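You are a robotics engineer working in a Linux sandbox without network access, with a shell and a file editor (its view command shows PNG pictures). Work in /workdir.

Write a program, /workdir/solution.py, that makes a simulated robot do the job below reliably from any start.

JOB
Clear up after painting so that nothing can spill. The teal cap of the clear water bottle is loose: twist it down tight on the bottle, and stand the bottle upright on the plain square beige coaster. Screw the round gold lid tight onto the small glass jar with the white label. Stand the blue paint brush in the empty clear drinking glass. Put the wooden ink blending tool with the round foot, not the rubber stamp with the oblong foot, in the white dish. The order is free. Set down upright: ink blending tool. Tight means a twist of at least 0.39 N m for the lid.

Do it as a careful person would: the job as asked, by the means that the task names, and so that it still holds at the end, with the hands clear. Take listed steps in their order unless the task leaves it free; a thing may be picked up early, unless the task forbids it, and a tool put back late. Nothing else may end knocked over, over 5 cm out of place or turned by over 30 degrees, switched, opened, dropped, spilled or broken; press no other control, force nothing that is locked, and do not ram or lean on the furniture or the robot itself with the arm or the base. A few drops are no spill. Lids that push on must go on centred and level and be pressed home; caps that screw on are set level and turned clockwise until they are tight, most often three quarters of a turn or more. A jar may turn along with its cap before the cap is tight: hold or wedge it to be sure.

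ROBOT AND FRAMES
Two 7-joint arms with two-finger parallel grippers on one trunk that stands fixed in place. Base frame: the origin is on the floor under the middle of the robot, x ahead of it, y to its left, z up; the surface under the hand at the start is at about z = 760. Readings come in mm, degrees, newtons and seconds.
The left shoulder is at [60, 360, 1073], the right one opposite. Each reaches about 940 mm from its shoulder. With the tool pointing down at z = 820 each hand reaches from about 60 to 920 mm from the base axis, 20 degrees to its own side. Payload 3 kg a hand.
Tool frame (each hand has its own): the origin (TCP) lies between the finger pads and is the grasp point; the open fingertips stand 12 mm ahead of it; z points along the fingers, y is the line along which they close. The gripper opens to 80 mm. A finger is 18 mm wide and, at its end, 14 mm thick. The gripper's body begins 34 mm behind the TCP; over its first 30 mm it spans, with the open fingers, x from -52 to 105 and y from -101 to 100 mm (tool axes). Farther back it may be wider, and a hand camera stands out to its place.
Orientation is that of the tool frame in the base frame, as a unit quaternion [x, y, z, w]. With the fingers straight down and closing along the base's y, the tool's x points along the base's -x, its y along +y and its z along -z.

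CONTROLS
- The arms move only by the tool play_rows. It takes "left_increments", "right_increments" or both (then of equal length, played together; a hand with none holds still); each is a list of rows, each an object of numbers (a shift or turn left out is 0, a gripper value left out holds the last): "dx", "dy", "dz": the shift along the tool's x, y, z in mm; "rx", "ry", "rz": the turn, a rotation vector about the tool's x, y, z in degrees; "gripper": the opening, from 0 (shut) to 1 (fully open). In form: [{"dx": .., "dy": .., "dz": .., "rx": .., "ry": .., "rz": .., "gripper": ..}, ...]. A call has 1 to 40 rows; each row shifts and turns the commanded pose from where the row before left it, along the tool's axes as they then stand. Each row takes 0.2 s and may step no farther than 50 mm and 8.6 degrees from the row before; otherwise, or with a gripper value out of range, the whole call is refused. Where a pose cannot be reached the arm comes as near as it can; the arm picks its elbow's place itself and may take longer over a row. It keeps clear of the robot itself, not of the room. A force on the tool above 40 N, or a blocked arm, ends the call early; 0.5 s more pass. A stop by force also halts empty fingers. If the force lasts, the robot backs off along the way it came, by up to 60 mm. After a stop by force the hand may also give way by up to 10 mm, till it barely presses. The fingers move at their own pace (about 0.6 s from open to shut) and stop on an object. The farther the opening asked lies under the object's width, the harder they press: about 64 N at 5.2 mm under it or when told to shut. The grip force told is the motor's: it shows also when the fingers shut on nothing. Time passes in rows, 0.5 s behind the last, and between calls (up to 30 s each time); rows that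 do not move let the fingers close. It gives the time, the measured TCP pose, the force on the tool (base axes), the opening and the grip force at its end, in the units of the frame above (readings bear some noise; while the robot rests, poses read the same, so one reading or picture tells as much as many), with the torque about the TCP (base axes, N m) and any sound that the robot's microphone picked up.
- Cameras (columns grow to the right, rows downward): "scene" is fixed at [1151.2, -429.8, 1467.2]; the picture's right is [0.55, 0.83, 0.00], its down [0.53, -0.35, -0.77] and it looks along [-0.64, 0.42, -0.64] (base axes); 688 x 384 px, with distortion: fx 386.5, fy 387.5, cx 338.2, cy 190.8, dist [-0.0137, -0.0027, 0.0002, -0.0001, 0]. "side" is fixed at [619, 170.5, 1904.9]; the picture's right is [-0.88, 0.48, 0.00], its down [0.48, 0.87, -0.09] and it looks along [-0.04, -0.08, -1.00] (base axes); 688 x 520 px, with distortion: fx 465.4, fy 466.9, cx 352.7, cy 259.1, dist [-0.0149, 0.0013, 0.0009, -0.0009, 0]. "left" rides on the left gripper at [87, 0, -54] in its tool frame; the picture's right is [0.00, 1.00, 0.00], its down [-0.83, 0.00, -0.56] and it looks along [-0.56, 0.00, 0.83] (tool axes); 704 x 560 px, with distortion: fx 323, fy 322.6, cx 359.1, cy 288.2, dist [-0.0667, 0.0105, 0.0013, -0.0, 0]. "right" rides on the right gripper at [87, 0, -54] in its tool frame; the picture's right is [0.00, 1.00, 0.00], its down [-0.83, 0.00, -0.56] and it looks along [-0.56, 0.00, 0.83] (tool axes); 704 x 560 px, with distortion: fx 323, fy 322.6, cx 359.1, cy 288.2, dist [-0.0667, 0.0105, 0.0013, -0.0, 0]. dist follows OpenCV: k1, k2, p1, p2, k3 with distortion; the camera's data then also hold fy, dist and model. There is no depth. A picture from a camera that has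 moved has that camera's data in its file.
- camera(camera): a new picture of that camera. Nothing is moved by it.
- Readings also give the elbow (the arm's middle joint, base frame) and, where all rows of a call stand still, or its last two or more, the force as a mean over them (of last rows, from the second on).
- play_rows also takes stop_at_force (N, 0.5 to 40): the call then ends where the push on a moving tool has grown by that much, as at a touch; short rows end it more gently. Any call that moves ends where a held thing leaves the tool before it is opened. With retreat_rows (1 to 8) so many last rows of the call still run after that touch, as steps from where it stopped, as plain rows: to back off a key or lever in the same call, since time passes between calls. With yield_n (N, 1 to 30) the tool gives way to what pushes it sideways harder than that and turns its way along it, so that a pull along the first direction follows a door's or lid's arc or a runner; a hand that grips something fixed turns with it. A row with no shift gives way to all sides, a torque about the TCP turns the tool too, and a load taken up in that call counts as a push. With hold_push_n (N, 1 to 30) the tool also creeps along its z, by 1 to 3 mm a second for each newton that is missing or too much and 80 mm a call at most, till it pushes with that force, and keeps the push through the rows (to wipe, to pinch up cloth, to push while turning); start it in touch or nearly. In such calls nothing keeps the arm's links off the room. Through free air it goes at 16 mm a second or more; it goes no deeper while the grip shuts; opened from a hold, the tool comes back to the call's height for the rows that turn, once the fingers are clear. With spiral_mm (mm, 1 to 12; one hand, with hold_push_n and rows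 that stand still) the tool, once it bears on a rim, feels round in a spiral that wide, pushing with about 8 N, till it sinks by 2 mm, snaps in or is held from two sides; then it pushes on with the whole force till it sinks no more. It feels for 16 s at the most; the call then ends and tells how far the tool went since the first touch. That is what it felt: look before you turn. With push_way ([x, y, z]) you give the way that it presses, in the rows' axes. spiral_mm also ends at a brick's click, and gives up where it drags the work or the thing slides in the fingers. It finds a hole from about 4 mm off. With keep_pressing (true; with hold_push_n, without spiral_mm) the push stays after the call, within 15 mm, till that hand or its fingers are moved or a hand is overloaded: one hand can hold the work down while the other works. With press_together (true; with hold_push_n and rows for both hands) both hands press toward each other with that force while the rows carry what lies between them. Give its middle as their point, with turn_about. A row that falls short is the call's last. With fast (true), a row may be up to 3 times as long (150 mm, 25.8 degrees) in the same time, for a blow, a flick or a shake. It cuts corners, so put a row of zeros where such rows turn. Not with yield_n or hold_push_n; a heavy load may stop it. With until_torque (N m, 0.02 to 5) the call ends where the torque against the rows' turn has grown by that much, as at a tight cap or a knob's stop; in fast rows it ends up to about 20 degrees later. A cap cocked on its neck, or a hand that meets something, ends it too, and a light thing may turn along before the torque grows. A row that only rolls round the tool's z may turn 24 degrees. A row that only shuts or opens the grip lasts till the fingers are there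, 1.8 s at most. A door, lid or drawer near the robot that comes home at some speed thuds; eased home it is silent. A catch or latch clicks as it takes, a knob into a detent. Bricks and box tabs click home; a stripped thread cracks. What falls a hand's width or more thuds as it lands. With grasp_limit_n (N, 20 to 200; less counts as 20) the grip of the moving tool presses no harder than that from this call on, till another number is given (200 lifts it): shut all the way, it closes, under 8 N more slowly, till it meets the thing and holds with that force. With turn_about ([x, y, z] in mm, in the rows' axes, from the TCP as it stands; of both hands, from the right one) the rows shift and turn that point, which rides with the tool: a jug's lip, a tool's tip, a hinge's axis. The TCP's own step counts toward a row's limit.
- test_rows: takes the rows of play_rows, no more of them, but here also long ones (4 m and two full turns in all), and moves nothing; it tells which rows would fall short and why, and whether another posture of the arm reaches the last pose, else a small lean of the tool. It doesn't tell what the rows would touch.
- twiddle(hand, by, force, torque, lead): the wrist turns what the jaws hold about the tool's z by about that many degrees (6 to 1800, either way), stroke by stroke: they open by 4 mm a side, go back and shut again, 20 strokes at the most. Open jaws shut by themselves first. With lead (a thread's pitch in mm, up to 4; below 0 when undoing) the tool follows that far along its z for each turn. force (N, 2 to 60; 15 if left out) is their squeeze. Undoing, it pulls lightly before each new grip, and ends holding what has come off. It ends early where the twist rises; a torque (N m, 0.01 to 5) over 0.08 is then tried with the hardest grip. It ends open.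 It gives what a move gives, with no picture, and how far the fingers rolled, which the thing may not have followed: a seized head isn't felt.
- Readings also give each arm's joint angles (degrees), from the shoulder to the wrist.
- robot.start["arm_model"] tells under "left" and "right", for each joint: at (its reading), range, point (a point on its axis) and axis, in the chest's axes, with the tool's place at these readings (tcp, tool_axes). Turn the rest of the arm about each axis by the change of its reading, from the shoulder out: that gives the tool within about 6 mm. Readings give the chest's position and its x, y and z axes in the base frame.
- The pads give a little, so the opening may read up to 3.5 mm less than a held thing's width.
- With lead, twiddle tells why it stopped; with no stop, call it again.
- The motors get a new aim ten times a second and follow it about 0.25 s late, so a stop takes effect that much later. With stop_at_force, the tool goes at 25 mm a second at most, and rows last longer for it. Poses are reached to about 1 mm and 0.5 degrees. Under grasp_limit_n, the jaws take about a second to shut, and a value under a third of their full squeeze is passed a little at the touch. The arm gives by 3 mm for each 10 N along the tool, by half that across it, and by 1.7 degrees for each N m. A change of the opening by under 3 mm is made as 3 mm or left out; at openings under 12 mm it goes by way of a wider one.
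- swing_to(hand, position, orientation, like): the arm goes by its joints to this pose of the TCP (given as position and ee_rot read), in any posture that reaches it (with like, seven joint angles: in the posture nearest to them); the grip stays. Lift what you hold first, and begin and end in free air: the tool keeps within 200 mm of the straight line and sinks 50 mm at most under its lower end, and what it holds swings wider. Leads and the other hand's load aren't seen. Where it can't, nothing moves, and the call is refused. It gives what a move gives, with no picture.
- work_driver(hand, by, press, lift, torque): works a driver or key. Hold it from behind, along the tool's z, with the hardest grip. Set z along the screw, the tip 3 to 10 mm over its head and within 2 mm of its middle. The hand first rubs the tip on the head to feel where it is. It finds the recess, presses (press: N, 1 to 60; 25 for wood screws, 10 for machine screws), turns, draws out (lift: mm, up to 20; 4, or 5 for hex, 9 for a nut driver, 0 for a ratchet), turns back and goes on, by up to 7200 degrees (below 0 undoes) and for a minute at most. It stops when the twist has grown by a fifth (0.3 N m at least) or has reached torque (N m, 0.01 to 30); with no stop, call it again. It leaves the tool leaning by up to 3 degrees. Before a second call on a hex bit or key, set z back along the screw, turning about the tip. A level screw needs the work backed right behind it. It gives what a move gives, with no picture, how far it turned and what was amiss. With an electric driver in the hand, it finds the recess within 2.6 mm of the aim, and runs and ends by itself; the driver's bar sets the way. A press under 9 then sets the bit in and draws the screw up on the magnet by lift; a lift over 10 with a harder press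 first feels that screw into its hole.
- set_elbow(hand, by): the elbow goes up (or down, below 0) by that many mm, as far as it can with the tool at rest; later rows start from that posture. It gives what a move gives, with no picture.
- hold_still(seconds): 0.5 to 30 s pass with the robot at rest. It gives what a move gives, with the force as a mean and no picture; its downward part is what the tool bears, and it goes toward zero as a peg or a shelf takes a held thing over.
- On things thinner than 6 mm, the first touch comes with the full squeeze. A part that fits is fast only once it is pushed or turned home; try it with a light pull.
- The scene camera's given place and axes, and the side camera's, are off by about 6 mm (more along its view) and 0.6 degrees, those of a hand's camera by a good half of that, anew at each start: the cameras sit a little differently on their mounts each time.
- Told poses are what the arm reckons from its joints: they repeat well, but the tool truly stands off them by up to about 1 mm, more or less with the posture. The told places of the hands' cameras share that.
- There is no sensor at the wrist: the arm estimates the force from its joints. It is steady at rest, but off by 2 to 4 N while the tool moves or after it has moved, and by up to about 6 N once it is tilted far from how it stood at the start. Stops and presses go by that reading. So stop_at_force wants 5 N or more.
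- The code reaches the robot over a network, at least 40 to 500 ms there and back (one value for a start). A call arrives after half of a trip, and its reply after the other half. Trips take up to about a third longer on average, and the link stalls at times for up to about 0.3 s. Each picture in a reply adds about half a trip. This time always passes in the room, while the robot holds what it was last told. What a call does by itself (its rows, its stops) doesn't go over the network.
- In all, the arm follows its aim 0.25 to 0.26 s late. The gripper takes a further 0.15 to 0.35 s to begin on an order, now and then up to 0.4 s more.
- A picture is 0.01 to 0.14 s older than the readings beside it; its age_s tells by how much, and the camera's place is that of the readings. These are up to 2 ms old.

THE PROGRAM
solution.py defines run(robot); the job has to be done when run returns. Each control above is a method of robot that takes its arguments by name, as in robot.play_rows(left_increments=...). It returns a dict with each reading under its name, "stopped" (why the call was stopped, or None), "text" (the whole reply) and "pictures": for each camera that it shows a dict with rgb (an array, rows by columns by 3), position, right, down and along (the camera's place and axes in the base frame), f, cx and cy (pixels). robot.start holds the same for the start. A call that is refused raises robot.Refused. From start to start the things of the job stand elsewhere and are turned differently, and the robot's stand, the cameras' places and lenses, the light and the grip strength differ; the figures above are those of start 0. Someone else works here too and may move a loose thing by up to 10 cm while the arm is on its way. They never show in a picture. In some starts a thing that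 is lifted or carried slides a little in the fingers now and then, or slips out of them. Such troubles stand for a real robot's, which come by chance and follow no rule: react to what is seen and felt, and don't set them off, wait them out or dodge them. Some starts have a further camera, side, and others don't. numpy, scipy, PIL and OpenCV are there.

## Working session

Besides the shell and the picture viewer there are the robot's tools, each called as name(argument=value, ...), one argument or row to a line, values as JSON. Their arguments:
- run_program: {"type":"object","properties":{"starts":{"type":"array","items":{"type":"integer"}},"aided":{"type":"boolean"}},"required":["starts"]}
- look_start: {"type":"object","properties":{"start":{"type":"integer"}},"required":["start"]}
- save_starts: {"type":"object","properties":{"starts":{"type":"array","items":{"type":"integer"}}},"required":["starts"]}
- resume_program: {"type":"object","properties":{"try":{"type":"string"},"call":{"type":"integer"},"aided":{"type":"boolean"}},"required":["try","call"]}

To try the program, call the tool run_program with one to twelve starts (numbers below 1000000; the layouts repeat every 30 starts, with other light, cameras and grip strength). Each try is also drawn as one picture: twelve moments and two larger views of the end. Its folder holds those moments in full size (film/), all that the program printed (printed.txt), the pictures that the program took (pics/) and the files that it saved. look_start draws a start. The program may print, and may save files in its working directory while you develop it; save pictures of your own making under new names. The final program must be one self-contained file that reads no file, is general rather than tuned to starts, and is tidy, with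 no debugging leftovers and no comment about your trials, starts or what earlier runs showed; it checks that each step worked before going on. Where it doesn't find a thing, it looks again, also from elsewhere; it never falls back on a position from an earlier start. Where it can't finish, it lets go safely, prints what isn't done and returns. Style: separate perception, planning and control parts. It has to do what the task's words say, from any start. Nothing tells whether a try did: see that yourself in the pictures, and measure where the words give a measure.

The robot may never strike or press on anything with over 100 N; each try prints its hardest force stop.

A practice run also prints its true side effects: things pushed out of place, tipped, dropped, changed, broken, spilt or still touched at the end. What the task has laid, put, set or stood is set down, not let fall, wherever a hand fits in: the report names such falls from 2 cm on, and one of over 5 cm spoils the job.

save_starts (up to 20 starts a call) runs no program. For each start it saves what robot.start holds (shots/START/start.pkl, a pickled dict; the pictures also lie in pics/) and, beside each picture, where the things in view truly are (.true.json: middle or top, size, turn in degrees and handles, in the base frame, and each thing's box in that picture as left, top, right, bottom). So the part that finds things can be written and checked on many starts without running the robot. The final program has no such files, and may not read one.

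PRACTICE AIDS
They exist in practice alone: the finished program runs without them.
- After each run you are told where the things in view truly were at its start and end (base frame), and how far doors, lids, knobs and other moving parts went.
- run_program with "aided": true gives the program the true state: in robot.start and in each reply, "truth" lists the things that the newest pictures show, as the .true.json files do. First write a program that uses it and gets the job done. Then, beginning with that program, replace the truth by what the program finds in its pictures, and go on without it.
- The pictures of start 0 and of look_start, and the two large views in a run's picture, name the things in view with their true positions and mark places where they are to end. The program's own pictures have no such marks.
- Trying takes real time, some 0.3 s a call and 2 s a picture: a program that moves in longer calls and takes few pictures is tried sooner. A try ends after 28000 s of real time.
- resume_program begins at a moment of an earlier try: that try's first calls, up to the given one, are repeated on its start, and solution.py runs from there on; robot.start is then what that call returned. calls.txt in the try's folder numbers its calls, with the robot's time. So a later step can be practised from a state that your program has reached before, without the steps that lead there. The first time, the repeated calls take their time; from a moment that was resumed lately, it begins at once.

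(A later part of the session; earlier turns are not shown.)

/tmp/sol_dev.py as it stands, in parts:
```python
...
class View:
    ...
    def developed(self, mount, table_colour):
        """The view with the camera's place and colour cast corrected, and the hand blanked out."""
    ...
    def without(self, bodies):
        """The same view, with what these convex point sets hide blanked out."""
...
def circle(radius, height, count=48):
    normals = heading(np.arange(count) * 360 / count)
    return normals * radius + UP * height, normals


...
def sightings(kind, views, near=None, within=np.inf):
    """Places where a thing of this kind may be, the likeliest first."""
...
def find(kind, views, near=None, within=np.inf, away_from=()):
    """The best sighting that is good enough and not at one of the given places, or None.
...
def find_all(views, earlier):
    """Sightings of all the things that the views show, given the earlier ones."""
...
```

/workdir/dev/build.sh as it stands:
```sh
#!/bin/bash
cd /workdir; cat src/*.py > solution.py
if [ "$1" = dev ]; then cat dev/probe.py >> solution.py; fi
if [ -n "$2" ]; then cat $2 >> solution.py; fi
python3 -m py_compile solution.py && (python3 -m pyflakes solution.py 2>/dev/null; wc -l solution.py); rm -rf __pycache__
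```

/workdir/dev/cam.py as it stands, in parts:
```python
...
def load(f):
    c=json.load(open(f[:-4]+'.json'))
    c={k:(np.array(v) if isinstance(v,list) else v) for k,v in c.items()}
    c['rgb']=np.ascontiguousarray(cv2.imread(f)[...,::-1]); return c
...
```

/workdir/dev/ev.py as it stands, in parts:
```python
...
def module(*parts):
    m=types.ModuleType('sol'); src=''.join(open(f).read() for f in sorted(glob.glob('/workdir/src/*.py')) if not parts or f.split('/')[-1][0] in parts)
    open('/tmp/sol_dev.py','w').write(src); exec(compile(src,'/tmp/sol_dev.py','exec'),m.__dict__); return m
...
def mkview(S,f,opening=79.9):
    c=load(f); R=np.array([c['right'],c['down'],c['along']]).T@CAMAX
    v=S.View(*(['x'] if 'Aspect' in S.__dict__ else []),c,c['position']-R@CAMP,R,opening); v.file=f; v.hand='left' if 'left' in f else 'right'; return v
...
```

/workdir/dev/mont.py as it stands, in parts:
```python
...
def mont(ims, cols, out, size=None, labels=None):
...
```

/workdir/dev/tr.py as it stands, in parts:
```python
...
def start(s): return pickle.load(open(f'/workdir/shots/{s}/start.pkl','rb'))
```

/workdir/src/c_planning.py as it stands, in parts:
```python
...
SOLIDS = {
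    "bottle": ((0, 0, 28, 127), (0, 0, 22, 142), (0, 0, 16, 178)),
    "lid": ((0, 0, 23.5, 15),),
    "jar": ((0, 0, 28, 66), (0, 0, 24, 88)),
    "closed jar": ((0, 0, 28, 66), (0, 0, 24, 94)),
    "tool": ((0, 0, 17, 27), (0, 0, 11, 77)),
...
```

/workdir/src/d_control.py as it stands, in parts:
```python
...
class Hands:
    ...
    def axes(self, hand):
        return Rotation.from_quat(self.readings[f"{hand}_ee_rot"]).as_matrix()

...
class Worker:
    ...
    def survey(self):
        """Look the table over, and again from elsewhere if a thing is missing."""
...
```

run_program(
  starts=[242,220,221,222,223,224,225,226,227,228],
)

```text
start 242: the program ran to its end; ended at 529 s after 225 calls; force stops 0; side effects: none; picture: runs/032_start242/film.png
truly, at the start (base frame, mm): water bottle middle [676.0, -165.0, 844.0], turned 106.0 degrees; chipboard blank middle [494.0, 129.0, 762.0], turned 119.0 degrees; clip jar middle [547.0, -2.0, 804.0], turned -123.0 degrees; paint brush middle [651.0, -356.0, 764.0], turned -47.0 degrees; water jar top [602.0, 123.0, 769.0], turned -74.0 degrees; ink blending tool middle [513.0, -213.0, 795.0], turned 2.0 degrees; sponge dish middle [552.0, 339.0, 776.0], turned 65.0 degrees; lid middle [676.0, -165.0, 926.0], turned 106.0 degrees; brush water glass middle [602.0, 123.0, 810.0], turned -74.0 degrees; lid middle [570.0, -220.0, 767.0], turned -90.0 degrees; ink pad lid middle [790.0, 110.0, 776.0], turned -90.0 degrees; ink pad middle [790.0, 110.0, 768.0], turned -90.0 degrees; ink pad lid middle [790.0, 220.0, 776.0], turned -90.0 degrees; rubber stamp middle [790.0, 10.0, 792.0], turned -90.0 degrees; ink pad middle [790.0, 220.0, 768.0], turned -90.0 degrees; sponge middle [745.0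, 395.0, 776.0]
truly, at the end (base frame, mm): water bottle middle [498.0, 127.0, 848.0], turned 97.0 degrees; chipboard blank middle [494.0, 129.0, 762.0], turned 119.0 degrees; clip jar middle [548.0, -1.0, 804.0], turned -123.0 degrees; paint brush middle [593.0, 147.0, 856.0], turned -69.0 degrees; water jar top [602.0, 123.0, 769.0], turned -74.0 degrees; ink blending tool middle [551.0, 340.0, 799.0], turned 2.0 degrees; sponge dish middle [552.0, 339.0, 776.0], turned 65.0 degrees; lid middle [498.0, 127.0, 927.0], turned -173.0 degrees; lid middle [548.0, -1.0, 844.0], turned 146.0 degrees; brush water glass middle [602.0, 123.0, 810.0], turned -74.0 degrees; sponge middle [745.0, 395.0, 776.0]; label print button middle [862.0, 490.0, 822.0], slid to -0.0 (shut 0.0, open 2.0); rubber stamp middle [790.0, 10.0, 792.0], turned -90.0 degrees; ink pad lid middle [790.0, 110.0, 776.0], turned -90.0 degrees; ink pad middle [790.0, 110.0, 768.0], turned -90.0 degrees; label printer middle [868.0, 490.0, 790.0], turned -90.0 degrees
truly, parts that move: label print button slides from 0 (shut) to 2 (open) mm: -0 at the start, -0 to -0 on the way, -0 at the end; top desk drawer slides from 0 (shut) to 400 (open) mm: 0 at the start, 0 to 0 on the way, 0 at the end; stapler arm turns from 0 (shut) to 9 (open) degrees: -0 at the start, -0 to -0 on the way, -0 at the end
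The cap of the bottle took a twist of 1.42 N m.
The cap of the closed jar took a twist of 1.24 N m.
The job is done.

start 220: the program ran to its end; ended at 484 s after 200 calls; force stops 0; side effects: none; picture: runs/032_start220/film.png
truly, at the start (base frame, mm): water bottle middle [611.0, 36.0, 844.0], turned -141.0 degrees; chipboard blank middle [498.0, 118.0, 762.0], turned 94.0 degrees; clip jar middle [477.0, -56.0, 804.0], turned 7.0 degrees; paint brush middle [664.0, -266.0, 764.0], turned -30.0 degrees; water jar top [576.0, 276.0, 769.0], turned -151.0 degrees; ink blending tool middle [710.0, -28.0, 795.0], turned -46.0 degrees; sponge dish middle [597.0, 522.0, 776.0], turned 178.0 degrees; lid middle [611.0, 36.0, 926.0], turned -141.0 degrees; lid middle [570.0, -170.0, 767.0], turned -90.0 degrees; brush water glass middle [576.0, 276.0, 810.0], turned -151.0 degrees; washi tape roll middle [800.0, -420.0, 767.0], turned -90.0 degrees
truly, at the end (base frame, mm): water bottle middle [497.0, 119.0, 848.0], turned -146.0 degrees; chipboard blank middle [498.0, 118.0, 762.0], turned 94.0 degrees; clip jar middle [480.0, -54.0, 804.0], turned -7.0 degrees; paint brush middle [601.0, 278.0, 857.0], turned -172.0 degrees; water jar top [576.0, 276.0, 769.0], turned -151.0 degrees; ink blending tool middle [596.0, 522.0, 799.0], turned -47.0 degrees; sponge dish middle [597.0, 522.0, 776.0], turned 178.0 degrees; lid middle [497.0, 119.0, 927.0], turned -56.0 degrees; lid middle [480.0, -54.0, 844.0], turned 37.0 degrees; sponge middle [745.0, 445.0, 776.0]; brush water glass middle [576.0, 276.0, 810.0], turned -151.0 degrees; label print button middle [862.0, 540.0, 822.0], slid to -0.0 (shut 0.0, open 2.0); rubber stamp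 middle [790.0, 60.0, 792.0], turned -90.0 degrees; ink pad lid middle [790.0, 270.0, 776.0], turned -90.0 degrees; label printer middle [868.0, 540.0, 790.0], turned -90.0 degrees; ink pad lid middle [790.0, 160.0, 776.0], turned -90.0 degrees
truly, parts that move: label print button slides from 0 (shut) to 2 (open) mm: -0 at the start, -0 to -0 on the way, -0 at the end; spray bottle trigger turns from 0 (shut) to 20 (open) degrees: -0 at the start, -0 to -0 on the way, -0 at the end
The cap of the bottle took a twist of 1.65 N m.
The cap of the closed jar took a twist of 1.24 N m.
The job is done.

start 221: the program ran to its end; ended at 499 s after 223 calls; force stops 0; side effects: none; picture: runs/032_start221/film.png
truly, at the start (base frame, mm): water bottle middle [616.0, 163.0, 844.0], turned 40.0 degrees; chipboard blank middle [558.0, 272.0, 762.0], turned -163.0 degrees; clip jar middle [556.0, -64.0, 804.0], turned -79.0 degrees; paint brush middle [699.0, -89.0, 764.0], turned 118.0 degrees; water jar top [695.0, 279.0, 769.0], turned -64.0 degrees; ink blending tool middle [701.0, 127.0, 795.0], turned 37.0 degrees; sponge dish middle [542.0, 440.0, 776.0], turned -55.0 degrees; lid middle [616.0, 163.0, 926.0], turned 40.0 degrees; brush water glass middle [695.0, 279.0, 810.0], turned -64.0 degrees; lid middle [570.0, -170.0, 767.0], turned -90.0 degrees; sponge middle [745.0, 445.0, 776.0]
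truly, at the end (base frame, mm): water bottle middle [559.0, 273.0, 848.0], turned 32.0 degrees; chipboard blank middle [558.0, 272.0, 762.0], turned -163.0 degrees; clip jar middle [557.0, -63.0, 804.0], turned -90.0 degrees; paint brush middle [696.0, 254.0, 857.0], turned 91.0 degrees; water jar top [695.0, 279.0, 769.0], turned -64.0 degrees; ink blending tool middle [540.0, 438.0, 799.0], turned 37.0 degrees; sponge dish middle [542.0, 440.0, 776.0], turned -55.0 degrees; lid middle [559.0, 273.0, 927.0], turned 122.0 degrees; lid middle [557.0, -63.0, 844.0], turned 139.0 degrees; sponge middle [745.0, 445.0, 776.0]; brush water glass middle [695.0, 279.0, 810.0], turned -64.0 degrees; label print button middle [862.0, 540.0, 822.0], slid to -0.0 (shut 0.0, open 2.0); rubber stamp middle [790.0, 60.0, 792.0], turned -90.0 degrees; ink pad lid middle [790.0, 270.0, 776.0], turned -90.0 degrees; ink pad lid middle [790.0, 160.0, 776.0], turned -90.0 degrees; label printer middle [868.0, 540.0, 790.0], turned -90.0 degrees
truly, parts that move: label print button slides from 0 (shut) to 2 (open) mm: -0 at the start, -0 to -0 on the way, -0 at the end; stapler arm turns from 0 (shut) to 9 (open) degrees: -0 at the start, -0 to -0 on the way, -0 at the end
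The cap of the bottle took a twist of 1.45 N m.
The cap of the closed jar took a twist of 1.32 N m.
The job is done.

start 222: the program ran to its end; ended at 573 s after 255 calls; force stops 0; side effects: none; picture: runs/032_start222/film.png
truly, at the start (base frame, mm): water bottle middle [783.0, -87.0, 844.0], turned -179.0 degrees; chipboard blank middle [613.0, 47.0, 762.0], turned -167.0 degrees; clip jar middle [643.0, -295.0, 804.0], turned 9.0 degrees; paint brush middle [772.0, -326.0, 764.0], turned 90.0 degrees; water jar top [728.0, 115.0, 769.0], turned -62.0 degrees; ink blending tool middle [784.0, 7.0, 795.0], turned 31.0 degrees; sponge dish middle [638.0, 255.0, 776.0], turned -116.0 degrees; lid middle [783.0, -87.0, 926.0], turned -179.0 degrees; brush water glass middle [728.0, 115.0, 810.0], turned -62.0 degrees; lid middle [620.0, -220.0, 767.0], turned -90.0 degrees; ink pad lid middle [840.0, 110.0, 776.0], turned -90.0 degrees
truly, at the end (base frame, mm): water bottle middle [614.0, 47.0, 848.0], turned 167.0 degrees; chipboard blank middle [613.0, 47.0, 762.0], turned -168.0 degrees; clip jar middle [646.0, -294.0, 804.0], turned 3.0 degrees; paint brush middle [753.0, 111.0, 857.0], turned 172.0 degrees; water jar top [728.0, 115.0, 769.0], turned -62.0 degrees; ink blending tool middle [637.0, 254.0, 799.0], turned 30.0 degrees; sponge dish middle [638.0, 255.0, 776.0], turned -116.0 degrees; lid middle [614.0, 47.0, 927.0], turned -103.0 degrees; brush water glass middle [728.0, 115.0, 810.0], turned -62.0 degrees; lid middle [646.0, -294.0, 844.0], turned 16.0 degrees; sponge middle [795.0, 395.0, 776.0]; rubber stamp middle [840.0, 10.0, 792.0], turned -90.0 degrees; label print button middle [912.0, 490.0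, 822.0], slid to -0.0 (shut 0.0, open 2.0); ink pad lid middle [840.0, 110.0, 776.0], turned -90.0 degrees; ink pad middle [840.0, 110.0, 768.0], turned -90.0 degrees
truly, parts that move: label print button slides from 0 (shut) to 2 (open) mm: -0 at the start, -0 to -0 on the way, -0 at the end; hutch drawer slides from 0 (shut) to 164 (open) mm: 0 at the start, 0 to 0 on the way, 0 at the end
The cap of the bottle took a twist of 0.98 N m.
Looking again, because something is in the hand's way.
The cap of the closed jar took a twist of 1.55 N m.
The job is done.

start 223: the program ran to its end; ended at 517 s after 228 calls; force stops 0; side effects: none; picture: runs/032_start223/film.png
truly, at the start (base frame, mm): water bottle middle [714.0, -182.0, 844.0], turned 7.0 degrees; chipboard blank middle [623.0, -62.0, 762.0], turned -52.0 degrees; clip jar middle [510.0, -36.0, 804.0], turned -156.0 degrees; paint brush middle [699.0, -384.0, 764.0], turned -33.0 degrees; water jar top [601.0, 42.0, 769.0], turned -2.0 degrees; ink blending tool middle [738.0, -42.0, 795.0], turned -63.0 degrees; sponge dish middle [546.0, 369.0, 776.0], turned 54.0 degrees; lid middle [714.0, -182.0, 926.0], turned 7.0 degrees; lid middle [570.0, -270.0, 767.0], turned -90.0 degrees; brush water glass middle [601.0, 42.0, 810.0], turned -2.0 degrees; sponge middle [745.0, 345.0, 776.0]; ink pad lid middle [790.0, 170.0, 776.0], turned -90.0 degrees; ink pad middle [790.0, 170.0, 768.0], turned -90.0 degrees; ink pad lid middle [790.0, 60.0, 776.0], turned -90.0 degrees; ink pad middle [790.0, 60.0, 768.0], turned -90.0 degrees
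truly, at the end (base frame, mm): water bottle middle [626.0, -64.0, 848.0], turned -17.0 degrees; chipboard blank middle [623.0, -62.0, 762.0], turned -52.0 degrees; clip jar middle [515.0, -35.0, 804.0], turned -167.0 degrees; paint brush middle [612.0, 20.0, 857.0], turned 109.0 degrees; water jar top [601.0, 42.0, 769.0], turned -2.0 degrees; ink blending tool middle [546.0, 368.0, 799.0], turned -63.0 degrees; sponge dish middle [546.0, 369.0, 776.0], turned 54.0 degrees; lid middle [626.0, -64.0, 927.0], turned 73.0 degrees; lid middle [515.0, -35.0, 844.0], turned 16.0 degrees; brush water glass middle [601.0, 42.0, 810.0], turned -2.0 degrees; rubber stamp middle [790.0, -40.0, 792.0], turned -90.0 degrees; label print button middle [862.0, 440.0, 822.0], slid to -0.0 (shut 0.0, open 2.0); sponge middle [745.0, 345.0, 776.0]; ink pad lid middle [790.0, 60.0, 776.0], turned -90.0 degrees; ink pad middle [790.0, 60.0, 768.0], turned -90.0 degrees; label printer middle [868.0, 440.0, 790.0], turned -90.0 degrees
truly, parts that move: label print button slides from 0 (shut) to 2 (open) mm: -0 at the start, -0 to -0 on the way, -0 at the end; hutch drawer slides from 0 (shut) to 164 (open) mm: 0 at the start, 0 to 0 on the way, 0 at the end
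The cap of the bottle took a twist of 1.28 N m.
The cap of the closed jar took a twist of 1.27 N m.
The job is done.

start 224: the program ran to its end; ended at 589 s after 258 calls; force stops 0; side effects: none; picture: runs/032_start224/film.png
truly, at the start (base frame, mm): water bottle middle [625.0, 56.0, 844.0], turned 9.0 degrees; chipboard blank middle [521.0, 78.0, 762.0], turned 103.0 degrees; clip jar middle [692.0, -159.0, 804.0], turned 115.0 degrees; paint brush middle [696.0, -327.0, 764.0], turned -61.0 degrees; water jar top [675.0, 278.0, 769.0], turned 139.0 degrees; ink blending tool middle [500.0, -270.0, 795.0], turned 100.0 degrees; sponge dish middle [505.0, 385.0, 776.0], turned 157.0 degrees; lid middle [625.0, 56.0, 926.0], turned 9.0 degrees; brush water glass middle [675.0, 278.0, 810.0], turned 139.0 degrees; ink pad lid middle [790.0, 220.0, 776.0], turned -90.0 degrees; ink pad lid middle [790.0, 110.0, 776.0], turned -90.0 degrees; ink pad middle [790.0, 220.0, 768.0], turned -90.0 degrees; ink pad middle [790.0, 110.0, 768.0], turned -90.0 degrees; lid middle [570.0, -220.0, 767.0], turned -90.0 degrees; rubber stamp middle [790.0, 10.0, 792.0], turned -90.0 degrees; sponge middle [745.0, 395.0, 776.0]
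truly, at the end (base frame, mm): water bottle middle [522.0, 78.0, 848.0], turned -7.0 degrees; chipboard blank middle [521.0, 78.0, 762.0], turned 103.0 degrees; clip jar middle [695.0, -158.0, 804.0], turned 105.0 degrees; paint brush middle [685.0, 255.0, 856.0], turned 115.0 degrees; water jar top [675.0, 278.0, 769.0], turned 139.0 degrees; ink blending tool middle [503.0, 386.0, 799.0], turned 99.0 degrees; sponge dish middle [505.0, 385.0, 776.0], turned 157.0 degrees; lid middle [522.0, 78.0, 927.0], turned 83.0 degrees; lid middle [695.0, -158.0, 844.0], turned 91.0 degrees; sponge middle [745.0, 395.0, 776.0]; brush water glass middle [675.0, 278.0, 810.0], turned 139.0 degrees; rubber stamp middle [790.0, 10.0, 792.0], turned -90.0 degrees; label print button middle [862.0, 490.0, 822.0], slid to -0.0 (shut 0.0, open 2.0); ink pad lid middle [790.0, 110.0, 776.0], turned -90.0 degrees; ink pad middle [790.0, 110.0, 768.0], turned -90.0 degrees; label printer middle [868.0, 490.0, 790.0], turned -90.0 degrees
truly, parts that move: label print button slides from 0 (shut) to 2 (open) mm: -0 at the start, -0 to -0 on the way, -0 at the end; top desk drawer slides from 0 (shut) to 400 (open) mm: 0 at the start, 0 to 0 on the way, 0 at the end; hutch drawer slides from 0 (shut) to 164 (open) mm: 0 at the start, 0 to 0 on the way, 0 at the end
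The cap of the bottle took a twist of 1.35 N m.
The cap of the closed jar took a twist of 1.23 N m.
The job is done.

start 225: the program ran to its end; ended at 550 s after 204 calls; force stops 0; side effects: none; picture: runs/032_start225/film.png
truly, at the start (base frame, mm): water bottle middle [617.0, 62.0, 844.0], turned 46.0 degrees; chipboard blank middle [435.0, 212.0, 762.0], turned 1.0 degrees; clip jar middle [643.0, -223.0, 804.0], turned -176.0 degrees; paint brush middle [784.0, -12.0, 764.0], turned 5.0 degrees; water jar top [621.0, 230.0, 769.0], turned -77.0 degrees; ink blending tool middle [519.0, 103.0, 795.0], turned 180.0 degrees; sponge dish middle [492.0, 564.0, 776.0], turned -99.0 degrees; lid middle [617.0, 62.0, 926.0], turned 46.0 degrees; brush water glass middle [621.0, 230.0, 810.0], turned -77.0 degrees; lid middle [520.0, -170.0, 767.0], turned -90.0 degrees; ink pad lid middle [740.0, 270.0, 776.0], turned -90.0 degrees; sponge middle [695.0, 445.0, 776.0]; ink pad middle [740.0, 270.0, 768.0], turned -90.0 degrees; ink pad lid middle [740.0, 160.0, 776.0], turned -90.0 degrees; ink pad middle [740.0, 160.0, 768.0], turned -90.0 degrees; chipboard divider middle [815.0, -194.0, 761.0], turned -90.0 degrees
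truly, at the end (base frame, mm): water bottle middle [435.0, 211.0, 848.0], turned 37.0 degrees; chipboard blank middle [435.0, 212.0, 762.0], turned 1.0 degrees; clip jar middle [645.0, -219.0, 804.0], turned 176.0 degrees; paint brush middle [606.0, 210.0, 856.0], turned 56.0 degrees; water jar top [621.0, 230.0, 769.0], turned -77.0 degrees; ink blending tool middle [490.0, 563.0, 799.0], turned 179.0 degrees; sponge dish middle [492.0, 564.0, 776.0], turned -99.0 degrees; lid middle [645.0, -219.0, 844.0], turned 87.0 degrees; sponge middle [695.0, 445.0, 776.0]; label print button middle [812.0, 540.0, 822.0], slid to -0.0 (shut 0.0, open 2.0); lid middle [435.0, 211.0, 927.0], turned 127.0 degrees; rubber stamp middle [740.0, 60.0, 792.0], turned -90.0 degrees; spray bottle trigger middle [975.0, 576.0, 985.0], turned to -0.0 degrees (shut 0.0, open 20.0); brush water glass middle [621.0, 230.0, 810.0], turned -77.0 degrees; label printer middle [818.0, 540.0, 790.0], turned -90.0 degrees; chipboard divider middle [815.0, -84.0, 761.0], turned -88.0 degrees
truly, parts that move: label print button slides from 0 (shut) to 2 (open) mm: -0 at the start, -0 to -0 on the way, -0 at the end; spray bottle trigger turns from 0 (shut) to 20 (open) degrees: -0 at the start, -0 to -0 on the way, -0 at the end; stapler arm turns from 0 (shut) to 9 (open) degrees: -0 at the start, -0 to -0 on the way, -0 at the end; hutch drawer slides from 0 (shut) to 164 (open) mm: 0 at the start, 0 to 0 on the way, 0 at the end
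The cap of the bottle took a twist of 1.35 N m.
The cap of the closed jar took a twist of 0.97 N m.
The job is done.

start 226: the program ran to its end; ended at 538 s after 234 calls; force stops 0; side effects: none; picture: runs/032_start226/film.png
truly, at the start (base frame, mm): water bottle middle [636.0, 8.0, 844.0], turned -146.0 degrees; chipboard blank middle [632.0, 133.0, 762.0], turned 84.0 degrees; clip jar middle [627.0, -408.0, 804.0], turned 119.0 degrees; paint brush middle [691.0, -175.0, 764.0], turned 106.0 degrees; water jar top [508.0, 204.0, 769.0], turned 98.0 degrees; ink blending tool middle [584.0, -132.0, 795.0], turned -128.0 degrees; sponge dish middle [529.0, 470.0, 776.0], turned -49.0 degrees; lid middle [636.0, 8.0, 926.0], turned -146.0 degrees; brush water glass middle [508.0, 204.0, 810.0], turned 98.0 degrees; lid middle [570.0, -270.0, 767.0], turned -90.0 degrees; ink pad lid middle [790.0, 170.0, 776.0], turned -90.0 degrees; ink pad middle [790.0, 170.0, 768.0], turned -90.0 degrees; ink pad lid middle [790.0, 60.0, 776.0], turned -90.0 degrees; sponge middle [745.0, 345.0, 776.0]; ink pad middle [790.0, 60.0, 768.0], turned -90.0 degrees
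truly, at the end (base frame, mm): water bottle middle [633.0, 134.0, 848.0], turned -162.0 degrees; chipboard blank middle [632.0, 133.0, 762.0], turned 84.0 degrees; clip jar middle [629.0, -409.0, 804.0], turned 105.0 degrees; paint brush middle [529.0, 191.0, 857.0], turned 139.0 degrees; water jar top [508.0, 204.0, 769.0], turned 98.0 degrees; ink blending tool middle [525.0, 469.0, 799.0], turned -128.0 degrees; sponge dish middle [529.0, 470.0, 776.0], turned -49.0 degrees; lid middle [633.0, 134.0, 927.0], turned -72.0 degrees; rubber stamp middle [790.0, -40.0, 792.0], turned -90.0 degrees; label print button middle [862.0, 440.0, 822.0], slid to -0.0 (shut 0.0, open 2.0); sponge middle [745.0, 345.0, 776.0]; ink pad lid middle [790.0, 60.0, 776.0], turned -90.0 degrees; ink pad middle [790.0, 60.0, 768.0], turned -90.0 degrees; label printer middle [868.0, 440.0, 790.0], turned -90.0 degrees; brush water glass middle [508.0, 204.0, 810.0], turned 98.0 degrees; ink pad lid middle [790.0, 170.0, 776.0], turned -90.0 degrees
truly, parts that move: label print button slides from 0 (shut) to 2 (open) mm: -0 at the start, -0 to -0 on the way, -0 at the end; top desk drawer slides from 0 (shut) to 400 (open) mm: 0 at the start, 0 to 0 on the way, 0 at the end
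The cap of the bottle took a twist of 0.89 N m.
The cap of the closed jar took a twist of 1.50 N m.
The job is done.

start 227: the program ran to its end; ended at 570 s after 234 calls; force stops 0; side effects: none; picture: runs/032_start227/film.png
truly, at the start (base frame, mm): water bottle middle [666.0, 12.0, 844.0], turned -124.0 degrees; chipboard blank middle [604.0, 125.0, 762.0], turned 10.0 degrees; clip jar middle [666.0, -354.0, 804.0], turned 48.0 degrees; paint brush middle [603.0, -115.0, 764.0], turned 5.0 degrees; water jar top [493.0, 238.0, 769.0], turned 166.0 degrees; ink blending tool middle [557.0, -12.0, 795.0], turned -180.0 degrees; sponge dish middle [527.0, 392.0, 776.0], turned -108.0 degrees; lid middle [666.0, 12.0, 926.0], turned -124.0 degrees; brush water glass middle [493.0, 238.0, 810.0], turned 166.0 degrees; ink pad lid middle [790.0, 220.0, 776.0], turned -90.0 degrees; ink pad lid middle [790.0, 110.0, 776.0], turned -90.0 degrees; ink pad middle [790.0, 220.0, 768.0], turned -90.0 degrees; ink pad middle [790.0, 110.0, 768.0], turned -90.0 degrees; lid middle [570.0, -220.0, 767.0], turned -90.0 degrees; rubber stamp middle [790.0, 10.0, 792.0], turned -90.0 degrees; sponge middle [745.0, 395.0, 776.0]
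truly, at the end (base frame, mm): water bottle middle [606.0, 115.0, 848.0], turned -136.0 degrees; chipboard blank middle [604.0, 125.0, 762.0], turned 10.0 degrees; clip jar middle [669.0, -353.0, 804.0], turned 35.0 degrees; paint brush middle [472.0, 224.0, 856.0], turned 36.0 degrees; water jar top [493.0, 238.0, 769.0], turned 166.0 degrees; ink blending tool middle [526.0, 392.0, 799.0], turned -179.0 degrees; sponge dish middle [527.0, 392.0, 776.0], turned -108.0 degrees; lid middle [606.0, 115.0, 927.0], turned -46.0 degrees; sponge middle [745.0, 395.0, 776.0]; label print button middle [862.0, 490.0, 822.0], slid to -0.0 (shut 0.0, open 2.0); rubber stamp middle [790.0, 10.0, 792.0], turned -90.0 degrees; ink pad lid middle [790.0, 110.0, 776.0], turned -90.0 degrees; brush water glass middle [493.0, 238.0, 810.0], turned 166.0 degrees; ink pad middle [790.0, 110.0, 768.0], turned -90.0 degrees; lid middle [669.0, -353.0, 844.0], turned 68.0 degrees; label printer middle [868.0, 490.0, 790.0], turned -90.0 degrees
truly, parts that move: label print button slides from 0 (shut) to 2 (open) mm: -0 at the start, -0 to -0 on the way, -0 at the end; spray bottle trigger turns from 0 (shut) to 20 (open) degrees: -0 at the start, -0 to -0 on the way, -0 at the end; top desk drawer slides from 0 (shut) to 400 (open) mm: 0 at the start, 0 to 0 on the way, 0 at the end; hutch drawer slides from 0 (shut) to 164 (open) mm: 0 at the start, 0 to 0 on the way, 0 at the end
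The cap of the bottle took a twist of 1.11 N m.
The cap of the closed jar took a twist of 1.02 N m.
The job is done.

start 228: the program ran to its end; ended at 471 s after 205 calls; force stops 0; side effects: none; picture: runs/032_start228/film.png
truly, at the start (base frame, mm): water bottle middle [584.0, 66.0, 844.0], turned 23.0 degrees; chipboard blank middle [636.0, 238.0, 762.0], turned -167.0 degrees; clip jar middle [491.0, -264.0, 804.0], turned 118.0 degrees; paint brush middle [662.0, -89.0, 764.0], turned 13.0 degrees; water jar top [585.0, 387.0, 769.0], turned -41.0 degrees; ink blending tool middle [589.0, -3.0, 795.0], turned -8.0 degrees; sponge dish middle [549.0, 564.0, 776.0], turned 122.0 degrees; brush water glass middle [585.0, 387.0, 810.0], turned -41.0 degrees; lid middle [584.0, 66.0, 926.0], turned 23.0 degrees; lid middle [570.0, -170.0, 767.0], turned -90.0 degrees; sponge middle [745.0, 445.0, 776.0]; ink pad lid middle [790.0, 270.0, 776.0], turned -90.0 degrees; chipboard divider middle [865.0, -194.0, 761.0], turned -90.0 degrees; ink pad middle [790.0, 270.0, 768.0], turned -90.0 degrees; chipboard divider middle [865.0, -84.0, 761.0], turned -88.0 degrees; chipboard divider middle [865.0, -304.0, 761.0], turned -92.0 degrees
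truly, at the end (base frame, mm): water bottle middle [637.0, 237.0, 848.0], turned 14.0 degrees; chipboard blank middle [636.0, 238.0, 762.0], turned -167.0 degrees; clip jar middle [493.0, -264.0, 804.0], turned 105.0 degrees; paint brush middle [572.0, 365.0, 856.0], turned 60.0 degrees; water jar top [585.0, 387.0, 769.0], turned -41.0 degrees; ink blending tool middle [548.0, 564.0, 799.0], turned -9.0 degrees; sponge dish middle [549.0, 564.0, 776.0], turned 122.0 degrees; lid middle [637.0, 237.0, 927.0], turned 104.0 degrees; brush water glass middle [585.0, 387.0, 810.0], turned -41.0 degrees; sponge middle [745.0, 445.0, 776.0]; lid middle [493.0, -264.0, 844.0], turned 159.0 degrees; label print button middle [862.0, 540.0, 822.0], slid to -0.0 (shut 0.0, open 2.0); rubber stamp middle [790.0, 60.0, 792.0], turned -90.0 degrees; ink pad lid middle [790.0, 270.0, 776.0], turned -90.0 degrees; label printer middle [868.0, 540.0, 790.0], turned -90.0 degrees; ink pad lid middle [790.0, 160.0, 776.0], turned -90.0 degrees
truly, parts that move: label print button slides from 0 (shut) to 2 (open) mm: -0 at the start, -0 to -0 on the way, -0 at the end
The cap of the bottle took a twist of 1.50 N m.
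The cap of the closed jar took a twist of 1.20 N m.
The job is done.
```

View /workdir/runs/032_start226/film.png

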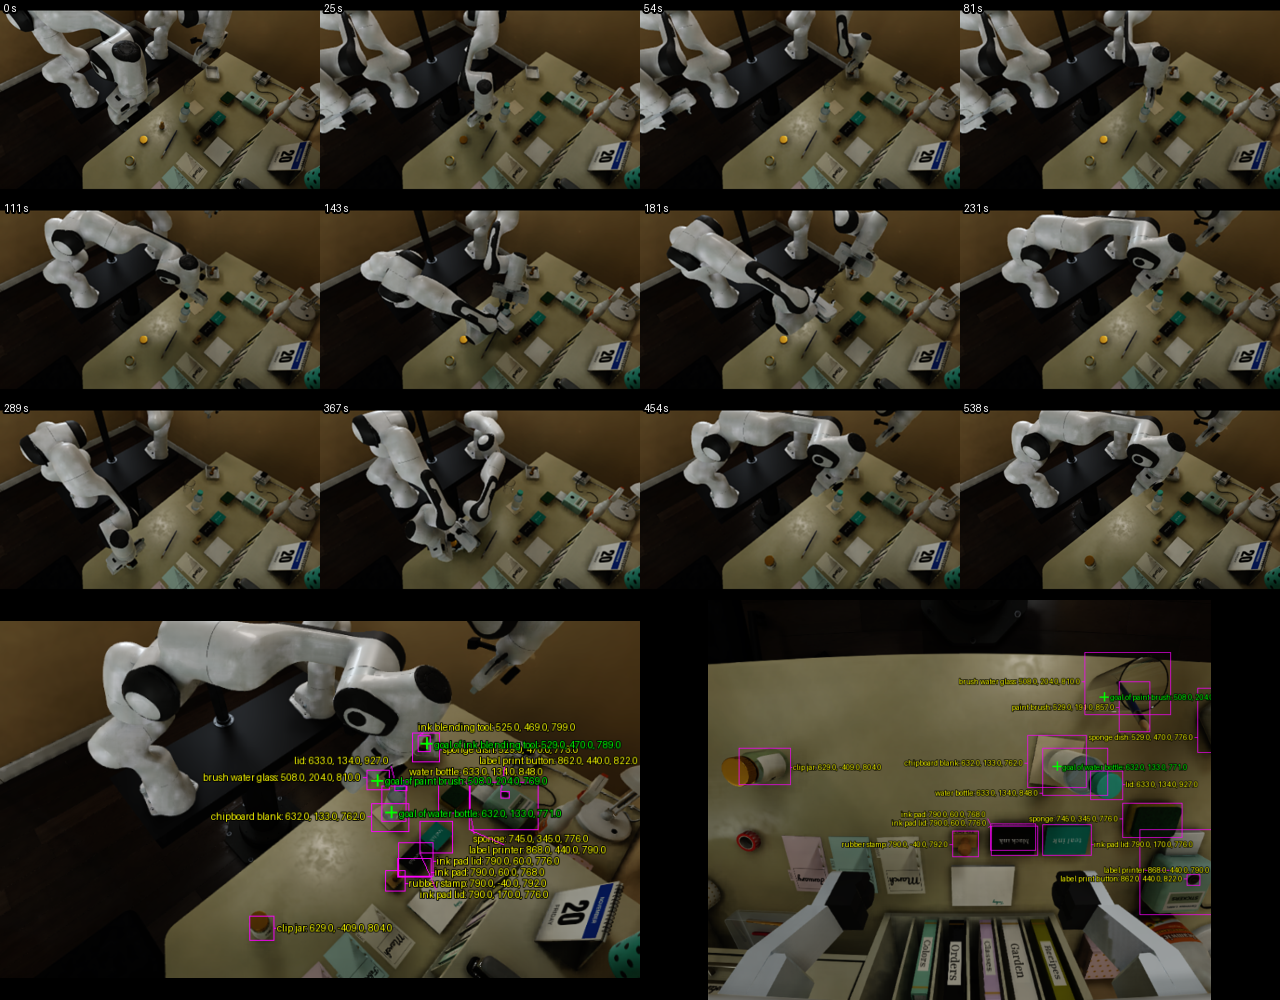

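```bash
cd /workdir; sed -n 105,175p runs/032_start222/calls.txt | cut -c1-170; ls runs/032_start227/pics | tr '\n' ' '; echo; ls runs/032_start226/pics | tail -8
```

```text
105 220.8 s swing_to
106 221.9 s swing_to
107 224.8 s play_rows
108 232.8 s play_rows
109 232.9 s camera
110 236.6 s play_rows
111 238.6 s play_rows
112 240.4 s play_rows
113 241.8 s play_rows
114 245.1 s play_rows
115 245.2 s camera
116 245.3 s camera
117 246.8 s play_rows
118 248.3 s play_rows
119 252.3 s play_rows
120 254.7 s play_rows
121 256.9 s play_rows
122 259.3 s play_rows
123 260.1 s play_rows
124 262.6 s play_rows
125 264.0 s play_rows
126 265.7 s play_rows
127 271.5 s play_rows
128 273.6 s play_rows
129 273.8 s camera
130 276.5 s play_rows
131 280.5 s play_rows
132 282.7 s play_rows
133 288.3 s play_rows
134 289.9 s play_rows
135 291.1 s play_rows
136 292.2 s play_rows
137 293.2 s play_rows
138 294.4 s play_rows
139 295.6 s play_rows
140 297.6 s play_rows
141 299.5 s play_rows
142 304.9 s play_rows
143 308.5 s play_rows
144 308.6 s camera
145 308.8 s camera
146 310.6 s play_rows
147 310.7 s camera
148 310.9 s camera
149 312.8 s play_rows
150 312.9 s camera
151 313.1 s camera
152 324.5 s swing_to
153 325.4 s swing_to
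154 329.7 s play_rows
155 334.7 s play_rows
156 334.8 s camera
157 338.6 s play_rows
158 340.6 s play_rows
159 342.4 s play_rows
160 344.2 s play_rows
161 345.6 s play_rows
162 348.6 s play_rows
163 350.4 s play_rows
164 351.8 s play_rows
165 353.5 s play_rows
166 356.3 s play_rows
167 356.4 s camera
168 359.4 s play_rows
169 364.3 s play_rows
170 366.5 s play_rows
171 372.1 s play_rows
172 377.6 s play_rows
173 377.7 s camera
174 380.6 s play_rows
175 382.8 s play_rows
000_left.json 000_left.png 000_right.json 000_right.png 000_scene.json 000_scene.png 000_side.json 000_side.png 002_left.json 002_left.png 003_right.json 003_right.png 005_left.json 005_left.png 006_right.json 006_right.png 009_left.json 009_left.png 010_right.json 010_right.png 018_left.json 018_left.png 026_left.json 026_left.png 035_left.json 035_left.png 036_right.json 036_right.png 039_left.json 039_left.png 040_right.json 040_right.png 042_left.json 042_left.png 043_right.json 043_right.png 050_left.json 050_left.png 064_left.json 064_left.png 072_right.json 072_right.png 112_left.json 112_left.png 119_left.json 119_left.png 127_left.json 127_left.png 128_right.json 128_right.png 130_left.json 130_left.png 131_right.json 131_right.png 134_left.json 134_left.png 135_right.json 135_right.png 141_right.json 141_right.png 147_right.json 147_right.png 148_right.json 148_right.png 163_right.json 163_right.png 175_right.json 175_right.png 182_left.json 182_left.png 224_right.json 224_right.png 236_left.json 236_left.png 237_right.json 237_right.png 239_left.json 239_left.png 240_right.json 240_right.png 242_left.json 242_left.png 243_right.json 243_right.png 249_left.json 249_left.png 256_left.json 256_left.png 266_left.json 266_left.png 267_right.json 267_right.png 269_left.json 269_left.png 270_right.json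 270_right.png 272_left.json 272_left.png 273_right.json 273_right.png 
270_left.json
270_left.png
271_right.json
271_right.png
273_left.json
273_left.png
274_right.json
274_right.png
```

```bash
cd /workdir; ls runs/032_start222/film runs/032_start222/pics | grep -v json | tr '\n' ' '; cat > /tmp/t.py <<'E'
import sys; sys.path.insert(0,'/workdir/dev')
from rl import *
r='runs/032_start222/pics/'; fs=sorted(glob.glob(r+'*.png'))
sel=[f for f in fs if 135<int(os.path.basename(f)[:3])<172][-3:]+['runs/032_start227/pics/112_left.png','runs/032_start227/pics/119_left.png','runs/032_start227/pics/127_left.png']
mont([load(f)['rgb'] for f in sel],3,'/tmp/a.png',(528,420),[f[-22:] for f in sel])
E
python3 /tmp/t.py
```

```text
runs/032_start222/film: 00_0s.png 01_25s.png 02_54s.png 03_82s.png 04_117s.png 05_149s.png 06_192s.png 07_245s.png 08_305s.png 09_385s.png 10_475s.png 11_573s.png  runs/032_start222/pics: 000_left.png 000_right.png 000_scene.png 000_side.png 002_left.png 003_right.png 005_left.png 006_right.png 009_left.png 010_right.png 018_left.png 026_left.png 035_left.png 036_right.png 038_left.png 040_right.png 042_left.png 043_right.png 050_right.png 064_right.png 072_right.png 082_right.png 089_left.png 122_left.png 123_right.png 125_left.png 126_right.png 128_left.png 129_right.png 136_right.png 143_right.png 144_right.png 159_left.png 176_left.png 177_right.png 179_left.png 180_right.png 182_left.png 183_right.png 189_right.png 201_right.png 208_left.png 246_right.png 258_left.png 259_right.png 261_left.png 262_right.png 264_left.png 265_right.png 271_right.png 279_right.png 289_left.png 290_right.png 292_left.png 293_right.png 295_left.png 296_right.png 
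```

View /tmp/a.png

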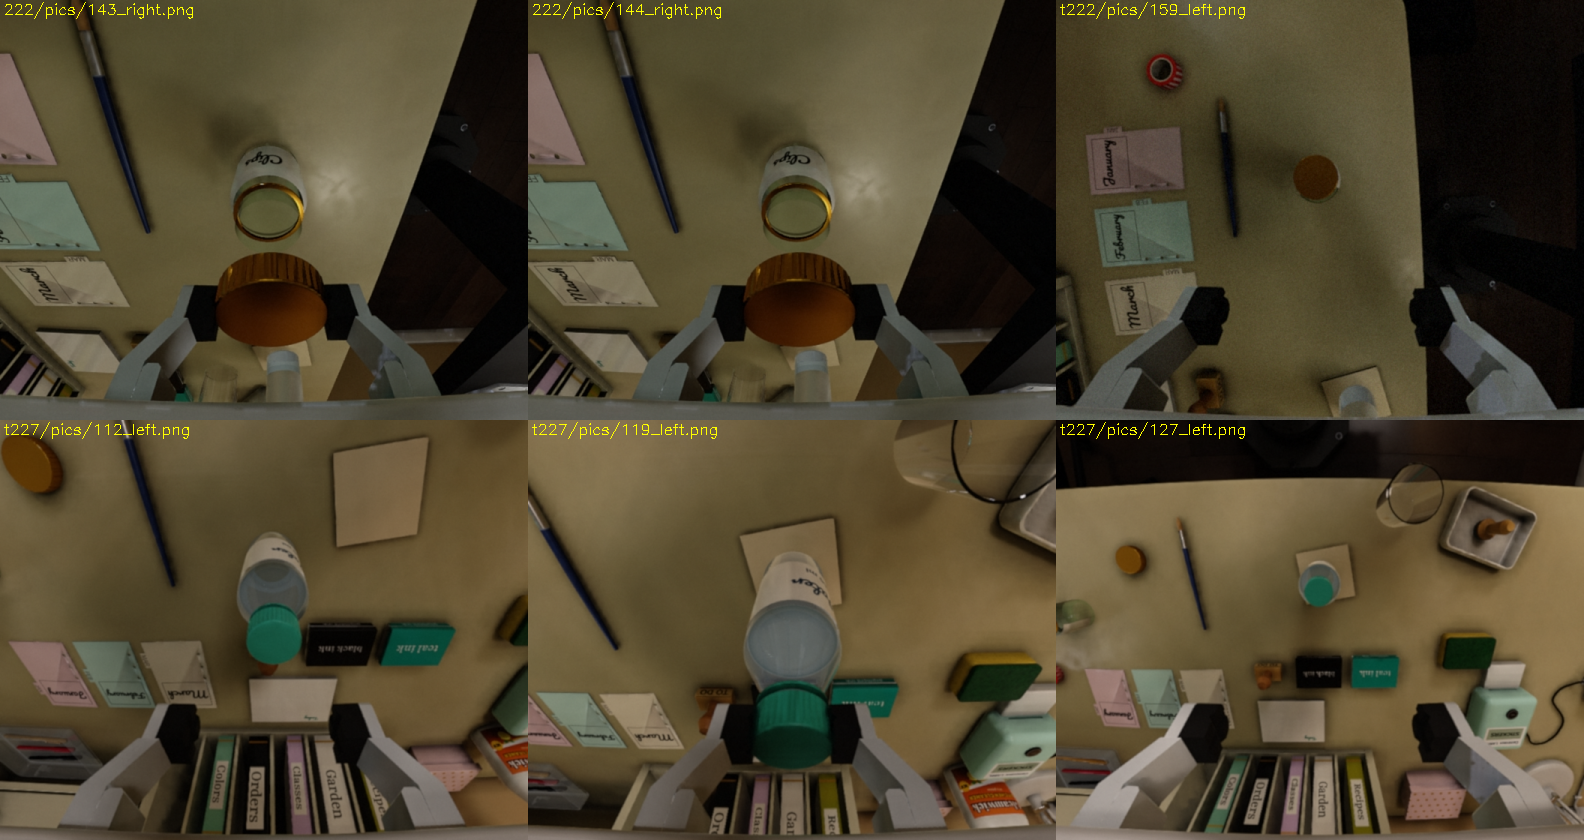

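```bash
cd /workdir; cat > /tmp/t.py <<'E'
import sys; sys.path.insert(0,'/workdir/dev')
from rl import *
S=module('a','b','c')
r='runs/032_start227'; V,cal=survey(S,r)
print(S.find_all(V,{})['coaster'])
for n,o in (('112',56),('119',31)):
    v=mkview(S,r+'/pics/%s_left.png'%n,o); v=v.developed(*cal[v.hand]); print(n,v.tcp.round(1),v.axes[:,2].round(2),v.axes[:,0].round(2))
    if n=='112': print(S.find('bottle',[v],(666,12,0),20))
    else: v=v.without([v.tcp+np.vstack([S.circle(rr+3,l-168,16)[0] for _,_,rr,t in S.SOLIDS['bottle'] for l in(-3,t)])])
    print([np.round(s,2).tolist() for s in S.sightings('coaster',[v],(604,125,10),20)[:4]])
E
python3 /tmp/t.py
cat > solution.py <<'E'
def run(robot):
    print(robot.start["text"])
    for c in ("scene","left","right"): robot.camera(camera=c)
E
```

```text
Sighting(x=np.float64(601.6149071428558), y=np.float64(125.19176428573752), yaw=np.float64(10.15993809523728), score=0.8812201367980972)
112 [669.2  10.8 990. ] [ 0.01 -0.   -1.  ] [-1.   -0.   -0.01]
Sighting(x=np.float64(666.9375), y=np.float64(15.59375), yaw=np.float64(0.0), score=0.8931378722190857)
[[602.12, 124.38, 10.31, 0.89], [602.0, 124.25, 10.21, 0.89], [611.06, 125.91, 9.79, 0.24], [581.5, 120.84, 8.85, 0.24]]
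119 [601.9 125.4 952. ] [-0.  0. -1.] [-1. -0.  0.]
[[602.81, 125.0, 10.62, 0.78], [602.91, 125.0, 10.62, 0.78], [600.84, 133.94, 10.42, 0.33], [625.53, 127.62, 7.6, 0.25]]
```

resume_program(
  try="032_start222",
  call=135,
)

```text
start 222: the program ran to its end; ended at 292 s after 3 calls; force stops 0; side effects: none; picture: runs/033_start222/film.png
truly, at the start (base frame, mm): water bottle middle [783.0, -87.0, 844.0], turned -179.0 degrees; chipboard blank middle [613.0, 47.0, 762.0], turned -167.0 degrees; clip jar middle [643.0, -295.0, 804.0], turned 9.0 degrees; paint brush middle [772.0, -326.0, 764.0], turned 90.0 degrees; water jar top [728.0, 115.0, 769.0], turned -62.0 degrees; ink blending tool middle [784.0, 7.0, 795.0], turned 31.0 degrees; sponge dish middle [638.0, 255.0, 776.0], turned -116.0 degrees; lid middle [783.0, -87.0, 926.0], turned -179.0 degrees; brush water glass middle [728.0, 115.0, 810.0], turned -62.0 degrees; lid middle [620.0, -220.0, 767.0], turned -90.0 degrees; ink pad lid middle [840.0, 110.0, 776.0], turned -90.0 degrees
truly, at the end (base frame, mm): water bottle middle [614.0, 47.0, 848.0], turned 167.0 degrees; chipboard blank middle [613.0, 47.0, 762.0], turned -168.0 degrees; clip jar middle [645.0, -294.0, 804.0], turned 5.0 degrees; paint brush middle [772.0, -326.0, 764.0], turned 90.0 degrees; water jar top [728.0, 115.0, 769.0], turned -62.0 degrees; ink blending tool middle [637.0, 254.0, 799.0], turned 30.0 degrees; sponge dish middle [638.0, 255.0, 776.0], turned -116.0 degrees; lid middle [645.0, -294.0, 846.0], turned -141.0 degrees; lid middle [614.0, 47.0, 927.0], turned -103.0 degrees; washi tape roll middle [850.0, -470.0, 767.0], turned -90.0 degrees; chipboard divider middle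 [915.0, -244.0, 761.0], turned -90.0 degrees; chipboard divider middle [915.0, -354.0, 761.0], turned -92.0 degrees; chipboard divider middle [915.0, -134.0, 761.0], turned -88.0 degrees; rubber stamp middle [840.0, 10.0, 792.0], turned -90.0 degrees; brush water glass middle [728.0, 115.0, 810.0], turned -62.0 degrees; ink pad lid middle [840.0, 110.0, 776.0], turned -90.0 degrees
truly, parts that move: label print button slides from 0 (shut) to 2 (open) mm: -0 at the start, -0 to -0 on the way, -0 at the end
time_s: 291.1
left_position: [625.2, -254.1, 908.0]
left_ee_rot: [0.615, -0.43, 0.542, 0.378]
left_ft_force: [3.3, -0.1, 4.8]
left_wrist_torque: [0.43, 0.19, -0.13]
left_opening: 80.2
left_grasp_force: 0.1
left_joint angles: [0.1, 99.9, 77.9, 83.8, -26.8, -16.7, 110.8]
left_elbow: [368.0, 279.0, 1001.8]
left hand out of reach, approached as far as the arm can: row 3 (row 3: joint 2, 7 at its end (1 is at the shoulder); short by 5.0 mm and 0.0 degrees)
right_position: [673.4, -376.0, 997.6]
right_ee_rot: [0.79, -0.555, -0.213, -0.15]
right_ft_force: [0.1, -1.8, 0.1]
right_wrist_torque: [0.32, -0.06, 0.09]
right_opening: 66.1
right_grasp_force: 0.1
right_joint angles: [13.0, 26.3, -26.5, 95.7, 36.9, 81.3, -135.2]
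right_elbow: [269.1, -348.9, 1323.0]
left joints allow a turn about the tool's z of: [360.0, 0.0]
chest position: [0.2, -0.0, 1072.9]
chest axes: [[1.0, 0.0, 0.0], [0.0, 1.0, 0.0], [0.0, 0.0, 1.0]]
```

```bash
cd /workdir; dev/build.sh
```

```text
1721 solution.py
```

```bash
cd /workdir; cat > /tmp/t.py <<'E'
import sys; sys.path.insert(0,'/workdir/dev')
from rl import *
S=module('a','b','c')
r='runs/032_start227'; V,cal=survey(S,r)
for ns in (('127_left','128_right','130_left','131_right','134_left','135_right'),('236_left','237_right','239_left','240_right','242_left','243_right')):
    W=[mkview(S,r+'/pics/%s.png'%n) for n in ns]; W=[v.developed(*cal[v.hand]) for v in W]
    print(np.round(S.find('bottle',W),1))
E
python3 /tmp/t.py; grep -n camera runs/032_start227/calls.txt | sed -n 17,22p; sed -n 88,108p runs/032_start227/calls.txt; grep camera runs/032_start228/calls.txt | sed -n 18,21p;  sed -n 78,96p runs/032_start228/calls.txt
```

```text
[605.  116.1   0.    0.9]
[605.3 116.2   0.    0.8]
55:55 132.9 s camera
88:88 204.6 s camera
94:94 217.0 s camera
101:101 230.6 s camera
102:102 230.9 s camera
104:104 233.4 s camera
88 204.6 s camera
89 208.5 s play_rows
90 210.4 s play_rows
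91 212.4 s play_rows
92 213.7 s play_rows
93 216.7 s play_rows
94 217.0 s camera
95 219.0 s play_rows
96 222.2 s play_rows
97 224.5 s play_rows
98 226.0 s play_rows
99 227.4 s play_rows
100 230.3 s play_rows
101 230.6 s camera
102 230.9 s camera
103 233.1 s play_rows
104 233.4 s camera
105 233.8 s camera
106 236.6 s play_rows
107 236.8 s camera
108 237.2 s camera
82 179.4 s camera
88 191.7 s camera
95 204.1 s camera
96 204.2 s camera
78 168.8 s play_rows
79 173.0 s play_rows
80 177.5 s play_rows
81 179.3 s play_rows
82 179.4 s camera
83 183.2 s play_rows
84 185.2 s play_rows
85 187.0 s play_rows
86 188.2 s play_rows
87 191.6 s play_rows
88 191.7 s camera
89 193.5 s play_rows
90 196.5 s play_rows
91 198.6 s play_rows
92 200.0 s play_rows
93 201.2 s play_rows
94 204.0 s play_rows
95 204.1 s camera
96 204.2 s camera
```

```bash
cd /workdir; cat > solution.py <<'E'
def run(robot):
    print(robot.start["text"])
    o = robot.camera(camera="left")
    print([t for t in o["truth"] if "bottle" in t["name"] or t["name"] == "lid"])
E
```

```text
(no output)
```

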